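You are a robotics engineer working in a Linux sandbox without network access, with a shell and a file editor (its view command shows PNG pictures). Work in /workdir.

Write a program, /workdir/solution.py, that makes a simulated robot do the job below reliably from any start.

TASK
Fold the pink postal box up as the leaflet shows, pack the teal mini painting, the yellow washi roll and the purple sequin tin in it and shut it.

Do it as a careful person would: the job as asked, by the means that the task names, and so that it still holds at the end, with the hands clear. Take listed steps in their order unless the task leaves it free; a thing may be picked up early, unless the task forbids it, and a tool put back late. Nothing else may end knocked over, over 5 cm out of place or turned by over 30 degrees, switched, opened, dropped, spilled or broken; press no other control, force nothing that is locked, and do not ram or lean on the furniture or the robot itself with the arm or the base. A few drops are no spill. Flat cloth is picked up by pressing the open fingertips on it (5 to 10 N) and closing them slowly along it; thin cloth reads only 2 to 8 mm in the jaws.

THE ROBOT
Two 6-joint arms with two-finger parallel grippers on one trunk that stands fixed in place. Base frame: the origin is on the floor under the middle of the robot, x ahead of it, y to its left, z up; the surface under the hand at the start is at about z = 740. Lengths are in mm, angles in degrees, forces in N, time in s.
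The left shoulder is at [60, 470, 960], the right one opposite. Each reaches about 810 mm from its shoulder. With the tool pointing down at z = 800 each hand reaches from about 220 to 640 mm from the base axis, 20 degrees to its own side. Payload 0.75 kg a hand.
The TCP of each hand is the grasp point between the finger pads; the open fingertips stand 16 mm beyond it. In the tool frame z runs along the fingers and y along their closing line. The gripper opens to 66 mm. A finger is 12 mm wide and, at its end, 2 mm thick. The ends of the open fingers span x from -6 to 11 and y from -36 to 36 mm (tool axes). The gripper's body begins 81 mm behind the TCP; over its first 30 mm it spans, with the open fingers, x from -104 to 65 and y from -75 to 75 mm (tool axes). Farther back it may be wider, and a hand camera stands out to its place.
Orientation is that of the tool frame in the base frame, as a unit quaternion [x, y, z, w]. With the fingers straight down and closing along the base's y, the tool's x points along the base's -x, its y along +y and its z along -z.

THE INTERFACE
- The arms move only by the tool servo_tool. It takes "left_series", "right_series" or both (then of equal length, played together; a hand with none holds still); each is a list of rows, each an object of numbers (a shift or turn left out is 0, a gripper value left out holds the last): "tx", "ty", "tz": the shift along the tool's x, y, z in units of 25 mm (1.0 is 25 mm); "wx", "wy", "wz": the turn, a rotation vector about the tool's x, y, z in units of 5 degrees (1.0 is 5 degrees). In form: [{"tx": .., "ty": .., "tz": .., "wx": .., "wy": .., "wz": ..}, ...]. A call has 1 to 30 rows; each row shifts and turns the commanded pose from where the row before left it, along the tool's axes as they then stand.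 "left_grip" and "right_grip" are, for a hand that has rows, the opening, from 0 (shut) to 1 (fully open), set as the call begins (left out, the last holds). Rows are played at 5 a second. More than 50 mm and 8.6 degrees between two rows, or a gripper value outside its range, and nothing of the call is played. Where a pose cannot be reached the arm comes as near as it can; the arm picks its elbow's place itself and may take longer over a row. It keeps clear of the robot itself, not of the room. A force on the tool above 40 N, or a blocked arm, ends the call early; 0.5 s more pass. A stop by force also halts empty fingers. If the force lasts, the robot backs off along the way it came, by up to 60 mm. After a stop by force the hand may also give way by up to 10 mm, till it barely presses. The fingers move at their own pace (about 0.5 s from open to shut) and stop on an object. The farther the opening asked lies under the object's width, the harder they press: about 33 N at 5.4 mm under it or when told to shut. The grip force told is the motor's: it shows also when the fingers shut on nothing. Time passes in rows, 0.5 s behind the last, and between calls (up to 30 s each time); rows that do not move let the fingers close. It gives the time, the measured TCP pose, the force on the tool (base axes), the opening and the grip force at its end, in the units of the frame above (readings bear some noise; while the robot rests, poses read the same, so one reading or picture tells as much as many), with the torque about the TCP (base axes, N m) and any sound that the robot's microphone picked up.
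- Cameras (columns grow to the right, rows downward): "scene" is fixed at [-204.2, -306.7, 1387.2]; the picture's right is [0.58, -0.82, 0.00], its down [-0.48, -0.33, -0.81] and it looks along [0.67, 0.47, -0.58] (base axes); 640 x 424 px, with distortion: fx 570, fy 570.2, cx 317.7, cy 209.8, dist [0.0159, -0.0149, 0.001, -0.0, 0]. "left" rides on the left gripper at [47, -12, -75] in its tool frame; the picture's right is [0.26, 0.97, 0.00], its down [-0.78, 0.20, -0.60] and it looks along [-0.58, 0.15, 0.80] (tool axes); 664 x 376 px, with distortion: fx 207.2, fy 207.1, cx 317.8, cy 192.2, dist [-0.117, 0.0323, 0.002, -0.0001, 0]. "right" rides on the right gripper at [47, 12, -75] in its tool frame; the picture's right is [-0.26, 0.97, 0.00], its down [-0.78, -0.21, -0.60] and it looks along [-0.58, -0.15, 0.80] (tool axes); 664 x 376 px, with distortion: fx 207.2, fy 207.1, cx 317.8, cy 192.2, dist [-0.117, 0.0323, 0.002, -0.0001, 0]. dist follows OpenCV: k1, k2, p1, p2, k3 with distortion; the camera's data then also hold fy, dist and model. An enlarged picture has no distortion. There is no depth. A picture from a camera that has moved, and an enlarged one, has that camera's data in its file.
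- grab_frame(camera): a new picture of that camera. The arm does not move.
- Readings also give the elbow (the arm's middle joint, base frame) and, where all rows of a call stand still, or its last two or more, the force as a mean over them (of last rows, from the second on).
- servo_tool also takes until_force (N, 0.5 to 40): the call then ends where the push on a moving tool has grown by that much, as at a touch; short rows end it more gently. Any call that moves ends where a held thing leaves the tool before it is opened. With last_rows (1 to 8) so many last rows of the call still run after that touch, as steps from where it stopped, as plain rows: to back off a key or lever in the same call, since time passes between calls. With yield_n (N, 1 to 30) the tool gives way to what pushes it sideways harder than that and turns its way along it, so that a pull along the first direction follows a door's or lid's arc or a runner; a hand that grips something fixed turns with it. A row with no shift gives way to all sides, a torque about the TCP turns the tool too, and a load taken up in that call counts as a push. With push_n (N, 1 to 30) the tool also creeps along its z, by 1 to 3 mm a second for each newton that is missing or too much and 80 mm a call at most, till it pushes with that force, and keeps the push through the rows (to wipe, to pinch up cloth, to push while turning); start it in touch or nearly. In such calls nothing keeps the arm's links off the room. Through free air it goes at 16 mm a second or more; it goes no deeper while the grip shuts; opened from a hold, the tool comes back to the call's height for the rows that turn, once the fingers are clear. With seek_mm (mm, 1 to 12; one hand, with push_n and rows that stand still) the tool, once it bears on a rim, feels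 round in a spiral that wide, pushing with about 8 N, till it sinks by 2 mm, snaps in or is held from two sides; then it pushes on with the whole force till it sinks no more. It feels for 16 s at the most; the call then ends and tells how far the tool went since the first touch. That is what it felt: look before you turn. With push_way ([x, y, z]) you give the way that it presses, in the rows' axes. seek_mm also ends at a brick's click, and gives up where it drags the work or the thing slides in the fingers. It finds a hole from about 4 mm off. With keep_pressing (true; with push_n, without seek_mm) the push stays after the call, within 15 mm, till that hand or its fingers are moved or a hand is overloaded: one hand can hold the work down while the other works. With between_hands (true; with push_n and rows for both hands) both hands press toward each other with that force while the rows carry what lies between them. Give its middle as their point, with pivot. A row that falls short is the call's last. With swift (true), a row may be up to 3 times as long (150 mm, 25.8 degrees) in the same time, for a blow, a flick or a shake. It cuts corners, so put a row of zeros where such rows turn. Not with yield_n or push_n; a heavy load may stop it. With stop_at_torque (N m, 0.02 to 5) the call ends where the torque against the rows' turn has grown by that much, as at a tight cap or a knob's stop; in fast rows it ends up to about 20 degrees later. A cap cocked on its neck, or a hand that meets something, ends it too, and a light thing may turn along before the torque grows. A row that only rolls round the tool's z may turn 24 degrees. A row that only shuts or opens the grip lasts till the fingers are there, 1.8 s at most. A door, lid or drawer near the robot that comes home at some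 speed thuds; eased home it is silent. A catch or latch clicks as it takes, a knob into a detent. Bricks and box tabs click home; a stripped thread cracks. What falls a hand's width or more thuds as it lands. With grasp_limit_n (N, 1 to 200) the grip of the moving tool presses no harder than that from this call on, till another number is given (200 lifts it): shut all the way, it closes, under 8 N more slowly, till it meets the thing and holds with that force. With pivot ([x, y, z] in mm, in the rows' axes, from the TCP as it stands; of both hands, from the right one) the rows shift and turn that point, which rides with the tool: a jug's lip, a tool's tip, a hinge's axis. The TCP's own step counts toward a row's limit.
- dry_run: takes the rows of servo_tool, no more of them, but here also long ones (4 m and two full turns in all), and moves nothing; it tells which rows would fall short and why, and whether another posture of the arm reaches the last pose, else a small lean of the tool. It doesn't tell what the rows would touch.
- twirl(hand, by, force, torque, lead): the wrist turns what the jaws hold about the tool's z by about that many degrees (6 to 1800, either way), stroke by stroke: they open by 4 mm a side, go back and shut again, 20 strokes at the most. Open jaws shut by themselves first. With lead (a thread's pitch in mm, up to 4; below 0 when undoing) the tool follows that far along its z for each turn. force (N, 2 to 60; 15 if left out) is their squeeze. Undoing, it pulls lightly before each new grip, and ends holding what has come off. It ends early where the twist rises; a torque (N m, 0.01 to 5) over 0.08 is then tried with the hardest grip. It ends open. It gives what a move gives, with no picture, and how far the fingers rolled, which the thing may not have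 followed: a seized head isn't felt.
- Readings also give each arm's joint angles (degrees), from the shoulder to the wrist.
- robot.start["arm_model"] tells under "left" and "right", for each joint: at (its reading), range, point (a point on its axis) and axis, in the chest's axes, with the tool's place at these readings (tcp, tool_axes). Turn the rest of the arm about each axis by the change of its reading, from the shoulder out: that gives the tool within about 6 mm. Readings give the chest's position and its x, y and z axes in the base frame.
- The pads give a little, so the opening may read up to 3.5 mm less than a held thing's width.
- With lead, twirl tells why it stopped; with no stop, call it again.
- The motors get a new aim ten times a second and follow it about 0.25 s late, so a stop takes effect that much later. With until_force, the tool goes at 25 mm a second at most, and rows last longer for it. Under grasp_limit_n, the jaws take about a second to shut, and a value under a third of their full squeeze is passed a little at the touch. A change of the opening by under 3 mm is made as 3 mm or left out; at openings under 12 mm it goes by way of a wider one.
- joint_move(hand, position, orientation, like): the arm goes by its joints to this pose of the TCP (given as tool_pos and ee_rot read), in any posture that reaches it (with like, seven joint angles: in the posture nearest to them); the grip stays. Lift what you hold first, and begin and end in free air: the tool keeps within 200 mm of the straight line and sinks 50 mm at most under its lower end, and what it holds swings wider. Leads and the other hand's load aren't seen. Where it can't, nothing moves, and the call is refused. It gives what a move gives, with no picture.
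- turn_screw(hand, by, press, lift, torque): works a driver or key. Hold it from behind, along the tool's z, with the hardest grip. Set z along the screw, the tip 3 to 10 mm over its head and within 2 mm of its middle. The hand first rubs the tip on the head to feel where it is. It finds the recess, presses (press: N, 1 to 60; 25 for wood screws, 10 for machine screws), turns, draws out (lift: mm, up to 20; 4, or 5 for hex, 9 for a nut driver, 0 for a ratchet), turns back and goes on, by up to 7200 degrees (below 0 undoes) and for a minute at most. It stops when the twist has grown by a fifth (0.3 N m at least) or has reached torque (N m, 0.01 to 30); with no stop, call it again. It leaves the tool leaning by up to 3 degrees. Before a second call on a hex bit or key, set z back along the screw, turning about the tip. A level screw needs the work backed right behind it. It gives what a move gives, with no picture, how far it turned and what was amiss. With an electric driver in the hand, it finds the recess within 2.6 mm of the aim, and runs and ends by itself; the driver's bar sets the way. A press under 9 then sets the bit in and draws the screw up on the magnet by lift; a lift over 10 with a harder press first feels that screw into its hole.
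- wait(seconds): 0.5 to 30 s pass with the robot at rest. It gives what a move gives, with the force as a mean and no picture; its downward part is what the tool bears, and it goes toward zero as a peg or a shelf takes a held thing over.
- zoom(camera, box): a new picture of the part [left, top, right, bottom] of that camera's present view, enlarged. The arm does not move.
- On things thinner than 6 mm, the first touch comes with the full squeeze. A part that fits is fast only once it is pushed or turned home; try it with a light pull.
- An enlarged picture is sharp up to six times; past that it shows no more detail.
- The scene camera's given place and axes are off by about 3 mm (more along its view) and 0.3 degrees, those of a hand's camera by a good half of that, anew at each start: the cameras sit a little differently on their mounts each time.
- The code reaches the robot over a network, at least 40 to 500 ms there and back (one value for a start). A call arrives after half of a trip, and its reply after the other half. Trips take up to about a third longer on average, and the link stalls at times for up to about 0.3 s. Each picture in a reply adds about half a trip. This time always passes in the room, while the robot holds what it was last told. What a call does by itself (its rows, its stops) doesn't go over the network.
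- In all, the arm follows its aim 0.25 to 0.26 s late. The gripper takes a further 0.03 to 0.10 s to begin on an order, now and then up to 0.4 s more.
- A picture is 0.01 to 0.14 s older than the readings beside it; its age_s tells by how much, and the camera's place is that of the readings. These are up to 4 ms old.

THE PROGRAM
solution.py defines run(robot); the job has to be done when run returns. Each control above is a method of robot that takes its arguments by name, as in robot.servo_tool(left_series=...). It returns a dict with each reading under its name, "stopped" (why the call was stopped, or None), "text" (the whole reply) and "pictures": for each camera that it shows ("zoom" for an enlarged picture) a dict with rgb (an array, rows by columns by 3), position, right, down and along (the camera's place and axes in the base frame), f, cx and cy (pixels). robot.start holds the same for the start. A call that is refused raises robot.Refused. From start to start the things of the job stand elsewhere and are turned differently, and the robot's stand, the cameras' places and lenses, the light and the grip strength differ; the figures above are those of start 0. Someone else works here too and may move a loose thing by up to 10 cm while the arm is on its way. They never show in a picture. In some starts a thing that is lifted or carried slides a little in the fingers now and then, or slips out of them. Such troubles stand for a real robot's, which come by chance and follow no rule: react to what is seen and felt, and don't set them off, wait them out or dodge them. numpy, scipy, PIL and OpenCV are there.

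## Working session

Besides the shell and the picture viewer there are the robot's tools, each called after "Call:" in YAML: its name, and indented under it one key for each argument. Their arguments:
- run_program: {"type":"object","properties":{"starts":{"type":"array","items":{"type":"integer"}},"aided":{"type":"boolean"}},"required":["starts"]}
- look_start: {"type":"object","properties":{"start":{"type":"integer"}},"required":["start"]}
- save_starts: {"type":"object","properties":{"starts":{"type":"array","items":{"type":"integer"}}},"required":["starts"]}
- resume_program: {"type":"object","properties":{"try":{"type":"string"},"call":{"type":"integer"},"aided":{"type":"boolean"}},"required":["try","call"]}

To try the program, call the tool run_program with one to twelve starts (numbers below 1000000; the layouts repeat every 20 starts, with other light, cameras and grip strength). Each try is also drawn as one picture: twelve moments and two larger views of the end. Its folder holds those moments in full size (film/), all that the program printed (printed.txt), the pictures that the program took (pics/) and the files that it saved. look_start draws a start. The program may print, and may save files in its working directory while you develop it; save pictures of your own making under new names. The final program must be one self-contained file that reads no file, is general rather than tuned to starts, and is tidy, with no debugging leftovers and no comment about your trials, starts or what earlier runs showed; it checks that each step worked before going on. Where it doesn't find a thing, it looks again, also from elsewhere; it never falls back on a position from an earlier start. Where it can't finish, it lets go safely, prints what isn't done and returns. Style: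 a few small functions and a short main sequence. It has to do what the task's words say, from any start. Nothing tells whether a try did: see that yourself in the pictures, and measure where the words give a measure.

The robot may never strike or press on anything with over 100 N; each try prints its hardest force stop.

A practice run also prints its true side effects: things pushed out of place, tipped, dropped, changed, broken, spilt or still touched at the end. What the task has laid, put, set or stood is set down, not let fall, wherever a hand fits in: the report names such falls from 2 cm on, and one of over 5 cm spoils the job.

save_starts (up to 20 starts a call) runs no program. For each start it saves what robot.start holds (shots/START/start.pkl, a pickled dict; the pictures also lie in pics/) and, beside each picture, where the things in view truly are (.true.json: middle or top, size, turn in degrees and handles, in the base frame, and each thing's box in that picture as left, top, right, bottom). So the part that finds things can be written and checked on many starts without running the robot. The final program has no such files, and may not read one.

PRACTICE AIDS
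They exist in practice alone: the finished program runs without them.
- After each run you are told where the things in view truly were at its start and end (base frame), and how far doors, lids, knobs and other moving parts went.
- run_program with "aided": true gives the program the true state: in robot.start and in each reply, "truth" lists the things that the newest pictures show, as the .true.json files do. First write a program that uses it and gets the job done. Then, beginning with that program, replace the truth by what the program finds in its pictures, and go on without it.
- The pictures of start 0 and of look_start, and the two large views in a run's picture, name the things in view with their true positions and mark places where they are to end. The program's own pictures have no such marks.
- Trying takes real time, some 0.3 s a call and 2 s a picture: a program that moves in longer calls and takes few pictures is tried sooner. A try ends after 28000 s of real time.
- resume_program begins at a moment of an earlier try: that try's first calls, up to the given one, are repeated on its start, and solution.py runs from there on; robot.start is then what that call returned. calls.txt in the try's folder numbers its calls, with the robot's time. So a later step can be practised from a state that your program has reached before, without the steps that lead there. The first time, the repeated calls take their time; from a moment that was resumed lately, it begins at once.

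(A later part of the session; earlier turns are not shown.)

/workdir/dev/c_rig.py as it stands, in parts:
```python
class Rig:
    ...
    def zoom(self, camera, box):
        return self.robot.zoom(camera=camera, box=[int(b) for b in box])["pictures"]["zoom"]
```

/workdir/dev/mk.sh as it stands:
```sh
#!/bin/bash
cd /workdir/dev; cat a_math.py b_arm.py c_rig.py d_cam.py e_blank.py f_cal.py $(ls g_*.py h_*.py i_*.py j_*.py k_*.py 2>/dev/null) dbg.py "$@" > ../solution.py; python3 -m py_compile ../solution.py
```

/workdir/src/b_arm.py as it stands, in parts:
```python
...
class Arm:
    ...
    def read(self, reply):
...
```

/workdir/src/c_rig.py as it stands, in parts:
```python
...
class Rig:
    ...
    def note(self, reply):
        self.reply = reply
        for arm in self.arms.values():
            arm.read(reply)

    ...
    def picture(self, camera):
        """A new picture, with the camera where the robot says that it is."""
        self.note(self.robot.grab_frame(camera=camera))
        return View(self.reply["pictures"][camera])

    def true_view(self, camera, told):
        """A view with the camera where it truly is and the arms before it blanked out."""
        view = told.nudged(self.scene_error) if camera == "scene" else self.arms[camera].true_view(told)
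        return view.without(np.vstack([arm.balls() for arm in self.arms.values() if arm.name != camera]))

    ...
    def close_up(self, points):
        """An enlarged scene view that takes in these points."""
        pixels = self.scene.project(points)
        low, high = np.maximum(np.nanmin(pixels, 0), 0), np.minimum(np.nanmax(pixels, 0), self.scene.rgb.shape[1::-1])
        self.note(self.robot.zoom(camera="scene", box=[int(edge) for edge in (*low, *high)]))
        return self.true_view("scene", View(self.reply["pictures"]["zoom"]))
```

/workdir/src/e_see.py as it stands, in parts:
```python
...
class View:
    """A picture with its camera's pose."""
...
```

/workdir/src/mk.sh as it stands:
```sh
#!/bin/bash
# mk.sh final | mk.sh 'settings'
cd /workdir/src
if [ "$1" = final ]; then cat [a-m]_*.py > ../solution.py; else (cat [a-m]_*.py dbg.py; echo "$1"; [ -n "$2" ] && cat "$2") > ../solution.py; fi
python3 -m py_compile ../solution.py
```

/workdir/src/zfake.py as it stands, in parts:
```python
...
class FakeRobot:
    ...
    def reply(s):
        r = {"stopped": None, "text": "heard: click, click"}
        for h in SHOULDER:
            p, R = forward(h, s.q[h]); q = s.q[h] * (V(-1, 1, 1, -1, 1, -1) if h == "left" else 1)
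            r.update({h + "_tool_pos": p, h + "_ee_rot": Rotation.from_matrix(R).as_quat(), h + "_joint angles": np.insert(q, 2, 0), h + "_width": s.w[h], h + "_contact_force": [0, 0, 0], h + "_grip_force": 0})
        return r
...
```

```bash
cd /workdir/src && python3 - <<'EOF'
s=open('c_rig.py').read()
s=s.replace('''        self.note(self.robot.grab_frame(camera=camera))
        return View(self.reply["pictures"][camera])''','''        return View(self.robot.grab_frame(camera=camera)["pictures"][camera])''')
s=s.replace('''        self.note(self.robot.zoom(camera="scene", box=[int(edge) for edge in (*low, *high)]))
        return self.true_view("scene", View(self.reply["pictures"]["zoom"]))''','''        reply = self.robot.zoom(camera="scene", box=[int(edge) for edge in (*low, *high)])
        return self.true_view("scene", View(reply["pictures"]["zoom"]))''')
open('c_rig.py','w').write(s)
EOF
./mk.sh "UNTIL=4"
```

```text
(no output)
```

Call:
run_program:
  starts: [6,17]
  aided: true

```text
start 6: the program ran to its end; ended at 452 s after 162 calls; force stops 0; side effects: order box inner is still touched; picture: runs/072_start6/film.png
truly, at the start (base frame, mm): pink postal box middle [456.0, 88.0, 749.0], turned 0.0 degrees; teal mini painting middle [528.0, -248.0, 756.0], turned -18.0 degrees; pink postal box inside top [456.0, 90.0, 751.0], turned 0.0 degrees; yellow washi roll middle [607.0, -195.0, 756.0], turned 98.0 degrees; purple sequin tin middle [344.0, -131.0, 756.0], turned -107.0 degrees; pink postal box inner wall middle [455.0, -90.0, 749.0], turned to 0.0 degrees (shut 90.0, open 0.0); pink postal box left side middle [349.0, 89.0, 749.0], turned to -0.0 degrees (shut 90.0, open 0.0); pink postal box left front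 ear middle [349.0, -4.0, 749.0], turned to -0.0 degrees (shut 90.0, open 0.0); pink postal box wall top middle [455.0, -52.0, 749.0], turned to 0.0 degrees (shut 90.0, open 0.0); pink postal box left back ear middle [350.0, 181.0, 749.0], turned to 0.0 degrees (shut 90.0, open 0.0); pink postal box front wall middle [455.0, -14.0, 749.0], turned to -0.0 degrees (shut 90.0, open 0.0); parcel project board middle [441.0, 95.0, 744.0], turned -90.0 degrees; pink postal box back wall middle [456.0, 190.0, 749.0], turned to -0.0 degrees (shut 90.0, open 0.0); pink postal box left lid wing middle [365.0, 290.0, 749.0], turned to 0.0 degrees (shut 90.0, open 0.0); pink postal box right front ear middle [562.0, -5.0, 749.0], turned to -0.0 degrees (shut 90.0, open 0.0); pink postal box lid middle [457.0, 286.0, 749.0], turned to -0.0 degrees (shut 90.0, open 0.0)
truly, at the end (base frame, mm): pink postal box middle [419.0, 244.0, 749.0], turned -1.0 degrees; teal mini painting middle [528.0, -248.0, 756.0], turned -18.0 degrees; pink postal box inside top [419.0, 245.0, 751.0], turned -1.0 degrees; yellow washi roll middle [608.0, -196.0, 756.0], turned 98.0 degrees; pink postal box inner wall middle [416.0, 66.0, 749.0], turned to 0.1 degrees (shut 90.0, open 0.0); parcel project board middle [441.0, 94.0, 744.0], turned -90.0 degrees; pink postal box wall top middle [417.0, 104.0, 749.0], turned to -0.1 degrees (shut 90.0, open 0.0); pink postal box front wall middle [417.0, 142.0, 749.0], turned to -0.0 degrees (shut 90.0, open 0.0); pink postal box left front ear middle [335.0, 155.0, 785.0], turned to -24.3 degrees (shut 90.0, open 0.0); pink postal box right front ear middle [505.0, 149.0, 781.0], turned to -0.2 degrees (shut 90.0, open 0.0); pink postal box lid middle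 [423.0, 442.0, 749.0], turned to -0.0 degrees (shut 90.0, open 0.0); pink postal box left back ear middle [338.0, 335.0, 785.0], turned to -24.4 degrees (shut 90.0, open 0.0); pink postal box back wall middle [421.0, 346.0, 749.0], turned to -0.0 degrees (shut 90.0, open 0.0); pink postal box right back ear middle [508.0, 335.0, 781.0], turned to -0.6 degrees (shut 90.0, open 0.0); pink postal box left lid wing middle [332.0, 447.0, 750.0], turned to 0.5 degrees (shut 90.0, open 0.0); pink postal box right lid wing middle [515.0, 443.0, 750.0], turned to 0.5 degrees (shut 90.0, open 0.0)
truly, parts that move: pink postal box inner wall turns from 90 (shut) to 0 (open) degrees: 0 at the start, 0 to 0.1 on the way, 0.1 at the end; pink postal box left side turns from 90 (shut) to 0 (open) degrees: -0 at the start, -0 to 152.9 on the way, 91.2 at the end; pink postal box left front ear turns from 90 (shut) to 0 (open) degrees: -0 at the start, -45.7 to -0 on the way, -24.3 at the end; pink postal box wall top turns from 90 (shut) to 0 (open) degrees: 0 at the start, -0.1 to 0 on the way, -0.1 at the end; pink postal box left back ear turns from 90 (shut) to 0 (open) degrees: 0 at the start, -46 to 0.1 on the way, -24.4 at the end; pink postal box front wall turns from 90 (shut) to 0 (open) degrees: -0 at the start, -0 to 1.4 on the way, -0 at the end; pink postal box back wall turns from 90 (shut) to 0 (open) degrees: -0 at the start, -3.1 to 0.6 on the way, -0 at the end; pink postal box left lid wing turns from 90 (shut) to 0 (open) degrees: 0 at the start, 0 to 0.6 on the way, 0.5 at the end
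FAILED [118] step 2 near crease_side:918 the near side does not stay up
FAILED [159] step 2 near crease_side:918 the near side does not stay up
steps 0:0 1:43 2:87 END call 162 real 442 s

start 17: the program ran to its end; ended at 486 s after 162 calls; force stops 0; side effects: order box inner is still touched; picture: runs/072_start17/film.png
truly, at the start (base frame, mm): pink postal box middle [350.0, 184.0, 749.0], turned 0.0 degrees; teal mini painting middle [435.0, -219.0, 756.0], turned -100.0 degrees; pink postal box inside top [350.0, 185.0, 751.0], turned 0.0 degrees; yellow washi roll middle [511.0, -120.0, 753.0], turned -16.0 degrees; purple sequin tin middle [309.0, -106.0, 756.0], turned -25.0 degrees; parcel project board middle [335.0, 190.0, 744.0], turned -90.0 degrees; pink postal box front wall middle [349.0, 82.0, 749.0], turned to -0.0 degrees (shut 90.0, open 0.0); pink postal box left side middle [243.0, 185.0, 749.0], turned to -0.0 degrees (shut 90.0, open 0.0); pink postal box left front ear middle [243.0, 92.0, 749.0], turned to -0.0 degrees (shut 90.0, open 0.0); pink postal box wall top middle [349.0, 43.0, 749.0], turned to 0.0 degrees (shut 90.0, open 0.0); pink postal box back wall middle [351.0, 285.0, 749.0], turned to -0.0 degrees (shut 90.0, open 0.0); pink postal box right side middle [457.0, 183.0, 749.0], turned to -0.0 degrees (shut 90.0, open 0.0); pink postal box left back ear middle [244.0, 277.0, 749.0], turned to 0.0 degrees (shut 90.0, open 0.0); pink postal box right front ear middle [456.0, 90.0, 749.0], turned to -0.0 degrees (shut 90.0, open 0.0); pink postal box inner wall middle [348.0, 6.0, 749.0], turned to 0.0 degrees (shut 90.0, open 0.0); pink postal box right back ear middle [457.0, 276.0, 749.0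], turned to 0.0 degrees (shut 90.0, open 0.0)
truly, at the end (base frame, mm): teal mini painting middle [436.0, -220.0, 756.0], turned -101.0 degrees; yellow washi roll middle [512.0, -120.0, 753.0], turned -16.0 degrees; purple sequin tin middle [310.0, -107.0, 756.0], turned -25.0 degrees; pink postal box inner wall middle [392.0, 65.0, 749.0], turned to 0.1 degrees (shut 90.0, open 0.0); pink postal box wall top middle [392.0, 103.0, 749.0], turned to -0.1 degrees (shut 90.0, open 0.0); pink postal box front wall middle [392.0, 142.0, 749.0], turned to -0.0 degrees (shut 90.0, open 0.0); pink postal box right front ear middle [480.0, 151.0, 781.0], turned to -0.3 degrees (shut 90.0, open 0.0); pink postal box left front ear middle [309.0, 153.0, 785.0], turned to -25.7 degrees (shut 90.0, open 0.0); parcel project board middle [335.0, 190.0, 744.0], turned -91.0 degrees; pink postal box lid middle [391.0, 442.0, 749.0], turned to -0.0 degrees (shut 90.0, open 0.0); pink postal box left back ear middle [308.0, 333.0, 785.0], turned to -25.8 degrees (shut 90.0, open 0.0); pink postal box back wall middle [392.0, 345.0, 749.0], turned to 0.0 degrees (shut 90.0, open 0.0); pink postal box right back ear middle [479.0, 337.0, 781.0], turned to 0.1 degrees (shut 90.0, open 0.0); pink postal box left lid wing middle [299.0, 445.0, 750.0], turned to 0.5 degrees (shut 90.0, open 0.0); pink postal box right lid wing middle [483.0, 445.0, 750.0], turned to 0.3 degrees (shut 90.0, open 0.0); pink postal box lid flap middle [391.0, 533.0, 749.0], turned to 0.0 degrees (shut 90.0, open 0.0)
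truly, parts that move: pink postal box front wall turns from 90 (shut) to 0 (open) degrees: -0 at the start, -0 to 1 on the way, -0 at the end; pink postal box left side turns from 90 (shut) to 0 (open) degrees: -0 at the start, -0 to 153.4 on the way, 91.6 at the end; pink postal box left front ear turns from 90 (shut) to 0 (open) degrees: -0 at the start, -47.7 to 0.7 on the way, -25.7 at the end; pink postal box wall top turns from 90 (shut) to 0 (open) degrees: 0 at the start, -0.1 to 0 on the way, -0.1 at the end; pink postal box back wall turns from 90 (shut) to 0 (open) degrees: -0 at the start, -1.3 to 0.4 on the way, 0 at the end; pink postal box right side turns from 90 (shut) to 0 (open) degrees: -0 at the start, -0 to 86.8 on the way, 63.3 at the end; pink postal box left back ear turns from 90 (shut) to 0 (open) degrees: 0 at the start, -48 to 0.3 on the way, -25.8 at the end; pink postal box right front ear turns from 90 (shut) to 0 (open) degrees: -0 at the start, -0.3 to -0 on the way, -0.3 at the end
FAILED [118] step 2 near crease_side:918 the near side does not stay up
FAILED [159] step 2 near crease_side:918 the near side does not stay up
steps 0:0 1:43 2:87 END call 162 real 456 s
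```

```bash
cd /workdir/runs; for d in $(ls | tail -2); do echo "## $d"; grep -v "calibrate:\|find_box:" $d/log.txt; done
```

```text
## 072_start17
STEP 0 get_bearings call 0 clock 0.0
   CAL left 9 0.46 [ 0.4 -0.1  0.3 -1.9  0.7 -0.1] [3.6 1.1 0.6]
   CAL right 9 0.43 [ 0.4  0.2  0.1 -1.7 -1.7  1.4] [-6.6  0.8  0. ]
STEP 1 start_sides call 43 clock 118.3
[44] look_over:679 L w65.9 f-10,6,1 | 
[47]   LOOK [349.3 182.6  -0.6] err [0.5 0.2 0.1] Sf=1(+1)
[48] lift_side:842 L w65.9 f2,-1,5 | 
[49] lift_side:843 L w65.5 f3,-2,8 | 
[50] lift_side:845 L w65.9 f17,-5,-0 | box=344,183,749,0,0
[51] lift_side:847 L w65.9 f9,-3,16 | 
[52] lift_side:850 L w64.4 f3,0,10 | 
[53] lift_side:852 L w63.6 f1,-1,9 | box=341,183,750,1,0 Sf=54 ebf=-3
[54] lift_side:855 L w64.0 f-2,-0,-8 | Sf=39
[55] lift_side:856 L w64.0 f9,-5,-9 e1,3,-2 | box=322,185,773,0,10 Sf=28
[56] look_over:679 L w65.9 f10,-6,-3 | box=328,211,750,3,0 Sf=23 ebf=0
[59]   LOOK [327.  209.9   2.7] err [0.2 0.  0. ] Sf=23(+0)
[60] raise_side:868 L w65.9 f2,-2,4 | 
[61] raise_side:869 L w51.1 f-6,5,10 | 
[62] raise_side:870 L w2.2 f9,-4,2 e3,0,4 | Sf=87
[63] raise_side:874 L w3.3 f-16,2,10 e-4,-6,4 | box=380,231,749,2,0 Sf=81
[64] raise_side:875 L w1.9 f-9,4,7 e4,1,5 | box=398,244,749,0,0
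[65] raise_side:876 L w30.0 f0,-0,-7 e-1,3,-6 | box=395,243,750,-1,0 Sf=65
[66] look_over:679 L w30.0 f12,-3,-0 | 
[69]   LOOK [395.5 242.4  -0.8] err [0.9 0.6 0.1] Sn=0(+0)
[70] lift_side:842 L w65.9 f3,-2,6 | 
[71] lift_side:843 L w65.9 f0,-3,13 | 
[72] lift_side:845 L w65.9 f-8,4,3 e4,-0,2 | box=405,242,750,-2,0
[73] lift_side:847 L w65.9 f-1,-1,9 | 
[74] lift_side:850 L w63.6 f11,-3,8 | 
[75] lift_side:852 L w63.3 f-12,4,12 | Sn=56 ebn=-2
[76] lift_side:855 L w65.9 f12,-3,-6 | Sn=24
[77] lift_side:856 L w65.9 f-2,0,-8 | 
[78] look_over:679 L w65.9 f13,-4,-1 | 
[81]   LOOK [404.6 241.   -1.4] err [1.1 0.2 0.1] Sn=23(-1)
[82] raise_side:868 L w65.9 f2,-1,6 | 
[83] raise_side:869 L w53.3 f-2,-1,8 | 
[84] raise_side:870 L w1.9 f-4,0,-6 | box=407,244,756,-2,4 Sn=84
[85] raise_side:874 L w1.9 f10,-7,-5 | box=394,245,755,0,3
[86] raise_side:875 L w1.9 f7,-7,-6 | box=390,247,754,1,3 Sn=76
[87] raise_side:876 L w30.0 f0,1,-9 | box=390,246,750,1,0 Sn=63
STEP 2 crease_side near call 87 clock 220.0
[88] look_over:679 L w30.0 f-11,1,-1 | 
[91]   LOOK [390.6 245.1   0.8] err [1.  0.3 0.1] Sn=63(-0)
[92] hold_front:896 R w65.9 f3,2,5 | 
[93] hold_front:896 R w65.9 f-11,-14,4 | 
[94] hold_front:896 R w65.9 f12,15,16 | 
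[95] crease_side:910 L w0.0 f2,-1,6 | 
[96] crease_side:911 L w0.0 f-19,10,19 e-5,1,3 | Sn=143 efn=-10 ebn=-10
[97] crease_side:912 | Sn=147 efn=-25 ebn=-25
[98] crease_side:913 L w0.0 f8,-9,-5 | Sn=88 efn=-12 ebn=-12
[99] look_over:679 L w0.0 f-10,1,-2 | 
[102]   LOOK [390.2 244.1   0.6] err [-0.1 -0.6 -0. ] Sn=74(-14) efn=0(+12) ebn=-1(+11)
[103] crease_side:910 L w0.0 f2,-1,5 | 
[104] crease_side:911 L w0.0 f-18,11,18 e-3,1,4 | Sn=147 efn=-21 ebn=-21
[105] crease_side:912 | Sn=150 efn=-36 ebn=-36
[106] crease_side:913 L w0.0 f7,-8,-5 | Sn=90 efn=-18 ebn=-19
[107] look_over:679 L w0.0 f-11,0,-2 | 
[110]   LOOK [390.6 244.1   0.5] err [-0.  -0.3  0. ] Sn=72(-18) efn=-0(+18) ebn=-1(+18)
[111] crease_side:910 L w0.0 f2,-1,5 | 
[112] crease_side:911 L w0.0 f-17,10,20 e-3,-0,5 | Sn=149 efn=-27 ebn=-27
[113] crease_side:912 | box=392,246,749,1,0 Sn=153 efn=-45 ebn=-46
[114] crease_side:913 L w0.0 f8,-9,-5 | Sn=91 efn=-24 ebn=-24
[115] look_over:679 L w0.0 f-11,0,-2 | 
[118]   LOOK [390.8 243.9   0.5] err [-0.  -0.5  0. ] Sn=69(-23) efn=-1(+24) ebn=-1(+23)
FAILED [118] step 2 near crease_side:918 the near side does not stay up
[122] let_go:1334 L w24.1 f2,-1,1 | 
[123] let_go:1334 L w24.1 f1,-1,-9 | 
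[124] let_go:1335 L w24.1 f2,-1,-7 e-2,0,4 | 
[125] let_go:1334 R w65.9 f8,9,18 | 
[126] let_go:1334 R w65.9 f12,14,-7 e-1,-1,-6 | box=391,244,749,0,0
[127] let_go:1335 R w65.9 f10,5,5 | 
[128] let_go:1335 R w65.9 f9,4,5 | 
[129] look_over:679 L w24.1 f-10,2,-0 | 
[132]   LOOK [390.4 243.    0.3] err [ 0.4 -0.   0.1] Sn=67(-24) efn=-1(+24) ebn=-1(+24)
[133] hold_front:896 R w65.9 f-5,-8,3 | 
[134] hold_front:896 R w65.9 f-10,-10,6 | 
[135] hold_front:896 R w65.9 f12,15,17 | 
[136] crease_side:910 L w0.0 f1,-1,5 | 
[137] crease_side:911 L w0.0 f-11,6,7 | Sn=146
[138] crease_side:912 | efn=-28 ebn=-28
[139] crease_side:913 L w0.0 f7,-9,-5 | Sn=91 efn=-24 ebn=-24
[140] look_over:679 L w0.0 f-11,1,-1 | 
[143]   LOOK [390.3 242.    0.2] err [ 0.1 -0.5  0. ] Sn=68(-23) efn=-1(+23) ebn=-1(+24)
[144] crease_side:910 L w0.0 f3,-2,6 | 
[145] crease_side:911 L w0.0 f-13,7,10 | Sn=149 efn=-28 ebn=-28
[146] crease_side:912 | efn=-36 ebn=-37
[147] crease_side:913 L w0.0 f7,-9,-5 | Sn=91 efn=-24 ebn=-24
[148] look_over:679 L w0.0 f-10,0,-2 | 
[151]   LOOK [390.7 241.8   0.2] err [-0.1 -0.6  0.1] Sn=69(-22) efn=-1(+23) ebn=-1(+24)
[152] crease_side:910 L w0.0 f2,-2,6 | 
[153] crease_side:911 L w0.0 f-17,11,18 e-3,-1,3 | Sn=150 efn=-31 ebn=-32
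[154] crease_side:912 | Sn=153 efn=-48 ebn=-48
[155] crease_side:913 L w0.0 f8,-10,-5 | Sn=92 efn=-26 ebn=-26
[156] look_over:679 L w0.0 f-10,1,-3 | 
[159]   LOOK [391.1 241.6   0.1] err [ 0.2 -0.6  0.1] Sn=68(-23) efn=-1(+25) ebn=-1(+25)
FAILED [159] step 2 near crease_side:918 the near side does not stay up
## 072_start6
STEP 0 get_bearings call 0 clock 0.0
   CAL left 9 0.35 [ 0.5  0.3 -0.3 -2.1 -1.3  2.3] [ 1.2 -0.4  1.1]
   CAL right 9 0.46 [ 0.1  0.6 -0.4 -1.2  1.2 -2.1] [ 5.3 -1.4  1. ]
STEP 1 start_sides call 43 clock 106.0
[44] look_over:679 L w65.9 f-13,7,-0 | 
[47]   LOOK [460.9  84.3  -0.6] err [0.4 0.1 0. ] Sn=-0(-0)
[48] lift_side:842 L w65.9 f3,-2,6 | 
[49] lift_side:843 L w65.9 f2,-2,11 | 
[50] lift_side:845 L w65.9 f-13,10,6 e3,-0,0 | box=465,87,749,-1,0
[51] lift_side:847 L w65.4 f4,-5,14 | 
[52] lift_side:850 L w64.2 f8,-7,20 | 
[53] lift_side:852 L w63.7 f-24,14,8 | box=469,87,750,0,0 Sn=52
[54] lift_side:855 L w65.9 f20,-13,-8 | Sn=29 B=-2
[55] lift_side:856 L w65.9 f-18,12,1 | box=477,88,750,0,0 Sn=23 B=0
[56] look_over:679 L w65.9 f17,-10,-0 | 
[59]   LOOK [482.2  84.1  -0.7] err [-0.1 -0.2  0. ] Sn=23(-0)
[60] raise_side:868 L w65.9 f1,-1,4 | 
[61] raise_side:869 L w54.1 f2,-4,11 | Sn=21
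[62] raise_side:870 L w1.9 f-14,13,3 | box=475,86,750,-1,0 Sn=89
[63] raise_side:874 L w1.9 f11,-9,-4 | box=419,240,750,-1,0
[64] raise_side:875 L w1.9 f11,-8,-5 | box=418,245,750,0,0 Sn=78
[65] raise_side:876 L w29.9 f-1,2,-10 | Sn=64
[66] look_over:679 L w29.9 f-13,1,-2 | 
[69]   LOOK [423.9 240.5  -0.1] err [ 0.3 -0.4  0. ] Sf=1(+0)
[70] lift_side:842 L w65.9 f5,-2,5 | 
[71] lift_side:843 L w65.9 f-4,0,6 | 
[72] lift_side:845 L w65.9 f20,-4,-3 | box=411,244,749,0,0
[73] lift_side:847 L w65.3 f6,-2,15 | 
[74] lift_side:850 L w64.2 f12,-4,13 | 
[75] lift_side:852 L w63.5 f1,-1,13 e-4,2,-2 | box=406,245,750,1,0 Sf=53 ebf=-3
[76] lift_side:855 L w65.9 f-3,-0,-9 | box=407,245,752,0,2 Sf=29 ebf=-1 B=-3
[77] lift_side:856 L w65.9 f11,-4,-9 | box=395,246,750,0,0 Sf=23 B=-1
[78] look_over:679 L w65.9 f-0,-0,-9 | 
[81]   LOOK [401.3 241.9  -0.1] err [ 0.  -0.4  0.1] Sf=24(+0)
[82] raise_side:868 L w65.9 f4,-1,4 | 
[83] raise_side:869 L w48.6 f-9,4,9 | box=397,246,749,0,0
[84] raise_side:870 L w1.9 f17,-7,-3 | box=395,248,750,0,0 Sf=89
[85] raise_side:874 L w1.9 f-16,7,3 | box=414,245,750,-1,0
[86] raise_side:875 L w1.9 f-17,8,2 | box=417,247,750,0,1 Sf=79
[87] raise_side:876 L w29.9 f-2,0,-8 | Sf=64
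STEP 2 crease_side near call 87 clock 203.3
[88] look_over:679 L w29.9 f15,-3,-0 | 
[91]   LOOK [423.7 242.9  -0.7] err [ 0.3 -0.   0.1] Sn=63(+0)
[92] hold_front:896 R w65.9 f4,4,5 | 
[93] hold_front:896 R w65.9 f-13,-15,4 | 
[94] hold_front:896 R w65.9 f9,11,16 | 
[95] crease_side:910 L w0.0 f3,-2,6 | 
[96] crease_side:911 L w0.0 f-22,13,16 e-4,-2,4 | Sn=143 efn=-9 ebn=-9
[97] crease_side:912 | Sn=146 efn=-23 ebn=-23
[98] crease_side:913 L w0.0 f9,-9,-6 | Sn=87 efn=-10 ebn=-10
[99] look_over:679 L w0.0 f-14,2,-3 | 
[102]   LOOK [424.  241.8  -0.9] err [ 0.3 -1.1  0.2] Sn=77(-10) efn=-0(+10) ebn=-1(+9)
[103] crease_side:910 L w0.0 f2,-2,6 | 
[104] crease_side:911 L w0.0 f-20,11,16 e-4,-2,5 | Sn=147 efn=-20 ebn=-20
[105] crease_side:912 | Sn=150 efn=-32 ebn=-32
[106] crease_side:913 L w0.0 f10,-10,-4 | Sn=89 efn=-16 ebn=-16
[107] look_over:679 L w0.0 f-13,2,-3 | 
[110]   LOOK [424.4 241.5  -1. ] err [ 0.2 -0.5  0.2] Sn=75(-14) efn=-0(+16) ebn=-2(+14)
[111] crease_side:910 L w0.0 f3,-2,7 | 
[112] crease_side:911 L w0.0 f-21,12,19 e-4,-2,6 | Sn=149 efn=-25 ebn=-26
[113] crease_side:912 | box=419,246,749,-1,0 Sn=153 efn=-46 ebn=-46
[114] crease_side:913 L w0.0 f10,-10,-6 | Sn=91 efn=-24 ebn=-24
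[115] look_over:679 L w0.0 f-15,2,-3 | 
[118]   LOOK [424.6 241.2  -1.1] err [-0.4 -0.8  0.1] Sn=70(-21) efn=-0(+24) ebn=-2(+23)
FAILED [118] step 2 near crease_side:918 the near side does not stay up
[122] let_go:1334 L w24.0 f3,0,2 | 
[123] let_go:1334 L w24.0 f0,0,-8 | 
[124] let_go:1335 L w24.0 f2,-1,-8 | 
[125] let_go:1334 R w65.9 f4,4,18 | 
[126] let_go:1334 R w65.9 f13,15,-6 e-1,-3,-9 | box=418,244,749,-1,0
[127] let_go:1335 R w65.9 f7,5,4 | 
[128] let_go:1335 R w65.9 f7,4,4 | 
[129] look_over:679 L w24.0 f-13,2,-0 | 
[132]   LOOK [424.1 240.   -1.1] err [-0.2 -0.5  0.1] Sn=70(-21) efn=-0(+24) ebn=-2(+22)
[133] hold_front:896 R w65.9 f-1,-3,4 | 
[134] hold_front:896 R w65.9 f3,2,4 e2,3,5 | 
[135] hold_front:896 R w65.9 f6,8,17 | 
[136] crease_side:910 L w0.0 f3,-2,6 | 
[137] crease_side:911 L w0.0 f-12,6,8 | Sn=147
[138] crease_side:912 | efn=-29 ebn=-29
[139] crease_side:913 L w0.0 f9,-10,-6 | Sn=91 efn=-24 ebn=-24
[140] look_over:679 L w0.0 f-14,1,-2 | 
[143]   LOOK [424.4 239.5  -1.3] err [-0.2 -1.   0.2] Sn=70(-21) efn=-1(+24) ebn=-2(+22)
[144] crease_side:910 L w0.0 f2,-3,6 | 
[145] crease_side:911 L w0.0 f-15,10,12 | Sn=149 efn=-28 ebn=-28
[146] crease_side:912 | efn=-38 ebn=-38
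[147] crease_side:913 L w0.0 f9,-9,-5 | Sn=91 efn=-24 ebn=-24
[148] look_over:679 L w0.0 f-12,2,-3 | 
[151]   LOOK [424.8 239.4  -1.3] err [-0.1 -0.8  0. ] Sn=70(-21) efn=-1(+23) ebn=-2(+22)
[152] crease_side:910 L w0.0 f2,-2,6 | 
[153] crease_side:911 L w0.0 f-18,12,15 e-3,-2,5 | Sn=150 efn=-31 ebn=-31
[154] crease_side:912 | Sn=153 efn=-45 ebn=-45
[155] crease_side:913 L w0.0 f10,-10,-6 | Sn=91 efn=-24 ebn=-24
[156] look_over:679 L w0.0 f-14,1,-3 | 
[159]   LOOK [425.3 239.3  -1.4] err [-0.  -0.7 -0. ] Sn=70(-21) efn=-1(+23) ebn=-2(+22)
FAILED [159] step 2 near crease_side:918 the near side does not stay up
```

```bash
cd /workdir/src && wc -l *.py && cat mk.sh && cat a_math.py b_arm.py
```

```text
  144 a_math.py
  135 b_arm.py
  110 c_rig.py
  123 d_box.py
  134 dbg.py
   27 dry.py
  168 e_see.py
   71 f_cal.py
   62 g_things.py
  243 h_tray.py
  138 i_lid.py
  129 j_pack.py
   14 ld.py
   46 m_main.py
    8 t1.py
    9 t2.py
   63 zfake.py
 1624 total
#!/bin/bash
# mk.sh final | mk.sh 'settings'
cd /workdir/src
if [ "$1" = final ]; then cat [a-m]_*.py > ../solution.py; else (cat [a-m]_*.py dbg.py; echo "$1"; [ -n "$2" ] && cat "$2") > ../solution.py; fi
python3 -m py_compile ../solution.py
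"""Folds the pink postal box, packs the three things in it and shuts it."""
import contextlib
import copy
import re

import cv2
import numpy as np
from scipy.optimize import least_squares
from scipy.spatial.transform import Rotation

X, Y, Z = np.eye(3)


class Failed(Exception):
    """A step could not be done."""


# ---------------------------------------------------------------- geometry

def V(*values):
    return np.array(values, float)


def unit(v):
    return np.asarray(v, float) / np.linalg.norm(v)


def cos(deg):
    return np.cos(np.radians(deg))


def sin(deg):
    return np.sin(np.radians(deg))


def Rx(a):
    return np.array([[1, 0, 0], [0, cos(a), -sin(a)], [0, sin(a), cos(a)]])


def Ry(a):
    return np.array([[cos(a), 0, sin(a)], [0, 1, 0], [-sin(a), 0, cos(a)]])


def Rz(a):
    return np.array([[cos(a), -sin(a), 0], [sin(a), cos(a), 0], [0, 0, 1]])


def turn(vector):
    """The rotation matrix of a rotation vector in degrees."""
    return cv2.Rodrigues(np.radians(np.asarray(vector, float)))[0]


def turn_of(R):
    return np.degrees(Rotation.from_matrix(R).as_rotvec())


def between(a, b, step, swing):
    """Poses from a (left out) to b, at most step mm and swing degrees apart."""
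    w = turn_of(a[1].T @ b[1])
    n = int(max(1, np.ceil(np.linalg.norm(b[0] - a[0]) / step), np.ceil(np.linalg.norm(w) / swing)))
    return [(a[0] + (b[0] - a[0]) * k / n, a[1] @ turn(w * k / n)) for k in range(1, n + 1)]


def glide(*keys, count=8):
    """Numbers, or rows of numbers, that go evenly from key to key; the first key is left out."""
    return [row for a, b in zip(keys, keys[1:]) for row in np.linspace(a, b, count + 1)[1:]]


def raised(pose, height):
    return pose[0] + height * Z, pose[1]


def drawn_back(pose, distance):
    return pose[0] - distance * pose[1][:, 2], pose[1]


def closing(way, lean=0.0, tilt=0.0):
    """Tool axes: fingers down with y along way, then the tips swung by lean toward y and by tilt toward x."""
    return np.column_stack([np.cross(way, -Z), way, -Z]) @ Rx(-lean) @ Ry(tilt)


def pointing(heading, tilt, spin):
    """Tool axes: fingers down and turned by spin, then tilted so that they point toward heading."""
    return turn(tilt * V(sin(heading), -cos(heading), 0)) @ Rz(spin) @ closing(Y)


# -------------------------------------------------------------- kinematics

SHOULDER = {"left": V(60, 470, 960), "right": V(60, -470, 960)}
UPPER_ARM, FOREARM, HAND, TIP = V(60, 0, 300), 300.0, 199.7, 16.0
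JOINT_LOW, JOINT_HIGH = V(-175, -104, 2, -175, -105, -175), V(175, 70, 178, 175, 126, 175)


def links(hand, q):
    """Elbow, wrist, TCP and tool axes at the joint angles q."""
    upper = Rz(q[0]) @ Ry(q[1])
    fore = upper @ Ry(q[2])
    R = fore @ Rz(q[3]) @ Ry(q[4]) @ Rz(q[5])
    elbow = SHOULDER[hand] + upper @ UPPER_ARM
    wrist = elbow + FOREARM * fore[:, 2]
    return elbow, wrist, wrist + HAND * R[:, 2], R


def forward(hand, q):
    return links(hand, q)[2:]


def inverse(hand, p, R, like=None):
    """Joint angles (elbow up) for a TCP pose; out of reach, those of the stretched arm."""
    d = p - HAND * R[:, 2] - SHOULDER[hand]
    upper, bend = np.linalg.norm(UPPER_ARM), np.degrees(np.arctan2(UPPER_ARM[0], UPPER_ARM[2]))
    span = min(np.linalg.norm(d), upper + FOREARM - 0.01)
    base = np.degrees(np.arctan2(d[1], d[0]))
    elbow = np.degrees(np.arccos((span ** 2 - upper ** 2 - FOREARM ** 2) / (2 * upper * FOREARM)))
    lift = np.degrees(np.arccos(unit(d)[2]) - np.arccos((span ** 2 + upper ** 2 - FOREARM ** 2) / (2 * span * upper)))
    M = (Rz(base) @ Ry(lift + elbow)).T @ R
    roll, pitch, spin = np.degrees([np.arctan2(M[1, 2], M[0, 2]), np.arccos(np.clip(M[2, 2], -1, 1)),
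                                    np.arctan2(M[2, 1], -M[2, 0])])
    q = V(base, lift - bend, elbow + bend, roll, pitch, spin)
    if like is None:
        return q
    flipped = V(*q[:3], roll % 360 - 180, -pitch, spin % 360 - 180)
    return min(q, flipped, key=lambda c: np.abs(c - like).sum())


def weight_on(hand, q):
    """Rough torque (N m) of the arm's own weight at each joint."""
    elbow, wrist, _, R = links(hand, q)
    out = V(cos(q[0]), sin(q[0]), 0)
    tool = 0.9 * 9.81e-3 * (R @ V(-8, 0, 85))
    fore = (Rz(q[0]) @ Ry(q[1] + q[2]))
    at_elbow = (tool + 1.3 * 9.81e-3 * (wrist - elbow)) @ out
    at_shoulder = at_elbow + 2.1 * 9.81e-3 * (elbow - SHOULDER[hand]) @ out
    moment = V(-tool[1], tool[0], 0)
    return V(0, at_shoulder, at_elbow, moment @ fore[:, 2], moment @ (fore @ Rz(q[3]))[:, 1], 0)


def push_torques(hand, q, force):
    """Torque (N m) at each joint while the fingertips push with this force."""
    def work(q):
        p, R = forward(hand, q)
        return (p + TIP * R[:, 2]) @ force / 1000

    return (V(*[work(q + 0.01 * step) for step in np.eye(6)]) - work(q)) / np.radians(0.01) if any(force) else np.zeros(6)


# -------------------------------------------------------------------- arms

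# Errors of the readings: joint zeros, joint scales, sag under weight, base shift, base tilt, camera mount.
ERROR_MEAN = np.r_[np.zeros(6), -0.4, -0.6, -0.45, 0, 0, 0, 0, 0, -0.18, -0.2, -0.1, 0, np.zeros(11)]
ERROR_SPREAD = np.r_[2, 2, 2, 4, 4, 4, [0.3] * 6, 0.01, 0.05, 0.08, 0.2, 0.2, 0.01, 10, 10, 5, 0.2, 0.2,
                     [1.5] * 3, [0.2] * 3]
MID_POSTURE = {"left": V(-40, 25, 100, 0, 55, -40), "right": V(55, 40, 75, 0, 55, 55)}
FRICTION = V(0.15, 1.1, 0.55, 0.25, 0.25, 0.25)
STIFFNESS = V(130, 200, 240, 60, 100, 30)


def hand_balls(pose, width):
    """Balls (x, y, z, radius) that together take in the hand."""
    balls = V(*[(0, side * (width / 2 + 0.22 * depth), -depth, 7 + 0.28 * depth) for side in (1, -1) for depth in (6, 22, 42, 68)],
              (0, 52, -102, 36), (0, -52, -102, 36), (42, 0, -100, 32), (-84, 0, -133, 40), (-35, 0, -130, 40),
              (0, 0, -140, 45), (0, 0, -190, 50))
    return np.column_stack([pose[0] + balls[:, :3] @ pose[1].T, balls[:, 3]])


class Arm:
    """One arm: maps readings to true poses, and true poses to commands that make up for joint friction."""

    def __init__(self, name):
        self.name = name
        self.error = ERROR_MEAN.copy()
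        self.q = None
        self.command, self.command_known = None, False
        self.lean = np.zeros(6)
        self.lags = []
        self.lag_fit = np.column_stack([np.zeros(6), np.zeros(6), FRICTION, np.zeros(6)])
        self.mid_weight = weight_on(name, MID_POSTURE[name])

    def read(self, reply):
        self.read_pose = (V(*reply[self.name + "_tool_pos"]),
                          Rotation.from_quat(reply[self.name + "_ee_rot"]).as_matrix())
        like = np.delete(V(*reply[self.name + "_joint angles"]), 2)
        if self.name == "left":
            like *= V(-1, 1, 1, -1, 1, -1)
        self.q = inverse(self.name, *self.read_pose, like)
        self.width = reply[self.name + "_width"]

    def joint_error(self, q, error):
        return (error[:6] + error[6:12] * (q - MID_POSTURE[self.name]) / 100
                + error[12:18] * (weight_on(self.name, q) - self.mid_weight))

    def true_pose(self, q=None, error=None):
        """The fingertips' true place and the tool's true axes at the readings q."""
        q = self.q if q is None else q
        error = self.error if error is None else error
        p, R = forward(self.name, q + self.joint_error(q, error))
        tilt, shoulder = turn([*error[21:23], 0]), SHOULDER[self.name]
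        return shoulder + error[18:21] + tilt @ (p + TIP * R[:, 2] - shoulder), tilt @ R

    def joints_for(self, pose, like=None):
        """The readings at which the fingertips truly have this pose."""
        tilt, shoulder = turn([*self.error[21:23], 0]), SHOULDER[self.name]
        R = tilt.T @ pose[1]
        q = inverse(self.name, shoulder + tilt.T @ (pose[0] - shoulder - self.error[18:21]) - TIP * R[:, 2], R, like)
        return q - self.joint_error(q - self.joint_error(q, self.error), self.error)

    def margin(self, poses):
        """The least angle that any joint has left to its end on a path; the stretched elbow counts as an end."""
        q, least = None, np.inf
        for pose in poses:
            q = self.joints_for(pose, q)
            least = min(least, *(q - JOINT_LOW), *(JOINT_HIGH - q), q[2] - 14)
        return least

    def balls(self):
        elbow, wrist, _, _ = links(self.name, self.q)
        limbs = [(*centre + self.error[18:21], 58) for centre in glide(SHOULDER[self.name], elbow, wrist)]
        return np.vstack([limbs, hand_balls(self.true_pose(), self.width)])

    def lag_terms(self, q, lean):
        load = weight_on(self.name, q) - self.mid_weight
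        return np.column_stack([np.ones(6), load, lean, lean * load * V(0, 1, 1, 0, 0, 0)])

    def lag(self, q, lean):
        """By how much each joint trails its command when it was last driven the way of lean."""
        return np.sum(self.lag_fit * self.lag_terms(q, lean), axis=1)

    def learn_lag(self, before):
        """Refits the lag after a move through free air, trusting recent moves most."""
        lag = inverse(self.name, *self.command, self.q) - self.q
        slid = (np.abs(self.lean) > 0.99) & (np.abs(self.q - before) > 0.08)
        self.lags = self.lags[-60:] + [(self.lag_terms(self.q, self.lean), lag, slid, self.q)]
        terms, lags, used, places = (np.array(column) for column in zip(*self.lags))
        weights = used / (0.08 + 0.004 * np.abs(places - self.q).max(axis=1))[:, None]
        for j in range(6):
            prior = 1 / V(0.5, 0.15, 0.3 * FRICTION[j] + 0.05, 0.05)
            A = np.vstack([terms[:, j] * weights[:, j, None], np.diag(prior)])
            b = np.r_[lags[:, j] * weights[:, j], prior * V(0, 0, FRICTION[j], 0)]
            self.lag_fit[j] = np.linalg.lstsq(A, b, rcond=None)[0]

    def rows(self, poses, press=0, way=-Z):
        """Servo rows that take the fingertips through these true poses, pressing down with press newtons."""
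        rows, at = [], self.q
        for pose, force in zip(poses, np.broadcast_to(press, len(poses))):
            q = self.joints_for(pose, at)
            drive = np.abs(q - at) > 0.04
            torque = push_torques(self.name, q, force * way)
            self.lean = np.where(drive, np.sign(q - at), np.where(np.abs(torque) > 0.3, np.sign(torque), self.lean))
            at = np.where(drive, q, at)
            aim = forward(self.name, q + self.lag(q, self.lean) + np.degrees(torque / STIFFNESS))
            for p, R in between(self.command, aim, 48, 8.4):
                shift, spin = self.command[1].T @ (p - self.command[0]), turn_of(self.command[1].T @ R)
                rows.append(dict(zip(("tx", "ty", "tz", "wx", "wy", "wz"), map(float, [*shift / 25, *spin / 5]))))
                self.command = p, R
        return rows

    def true_view(self, view, q=None, error=None):
        """A hand camera's view with the camera where it truly is."""
        q = self.q if q is None else q
        error = self.error if error is None else error
        (read_p, read_R), (tip, R) = forward(self.name, q), self.true_pose(q, error)
        mount = read_R.T @ (view.place - read_p) - TIP * Z + error[23:26]
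        return view.at(tip + R @ mount, R @ turn(error[26:29]) @ read_R.T @ view.axes)

    def calibrate(self, sightings):
        """Fits the reading errors to (readings, view as told, view as it truly was, covariance) tuples."""
        floor = np.diag(V(0.4, 0.4, 0.4, 0.1, 0.1, 0.1) ** 2)
        weights = [np.linalg.inv(np.linalg.cholesky(cov + floor)) for *_, cov in sightings]

        def misfit(error):
            parts = [(error - ERROR_MEAN) / ERROR_SPREAD]
            for (q, told, real, _), weight in zip(sightings, weights):
                view = self.true_view(told, q, error)
                parts.append(weight @ np.r_[view.place - real.place, turn_of(view.axes @ real.axes.T)])
            return np.concatenate(parts)

        fit = least_squares(misfit, self.error, loss="soft_l1", f_scale=2.0, x_scale=ERROR_SPREAD)
        self.error = fit.x
        return np.sqrt(np.mean(fit.fun[len(fit.x):] ** 2))
```

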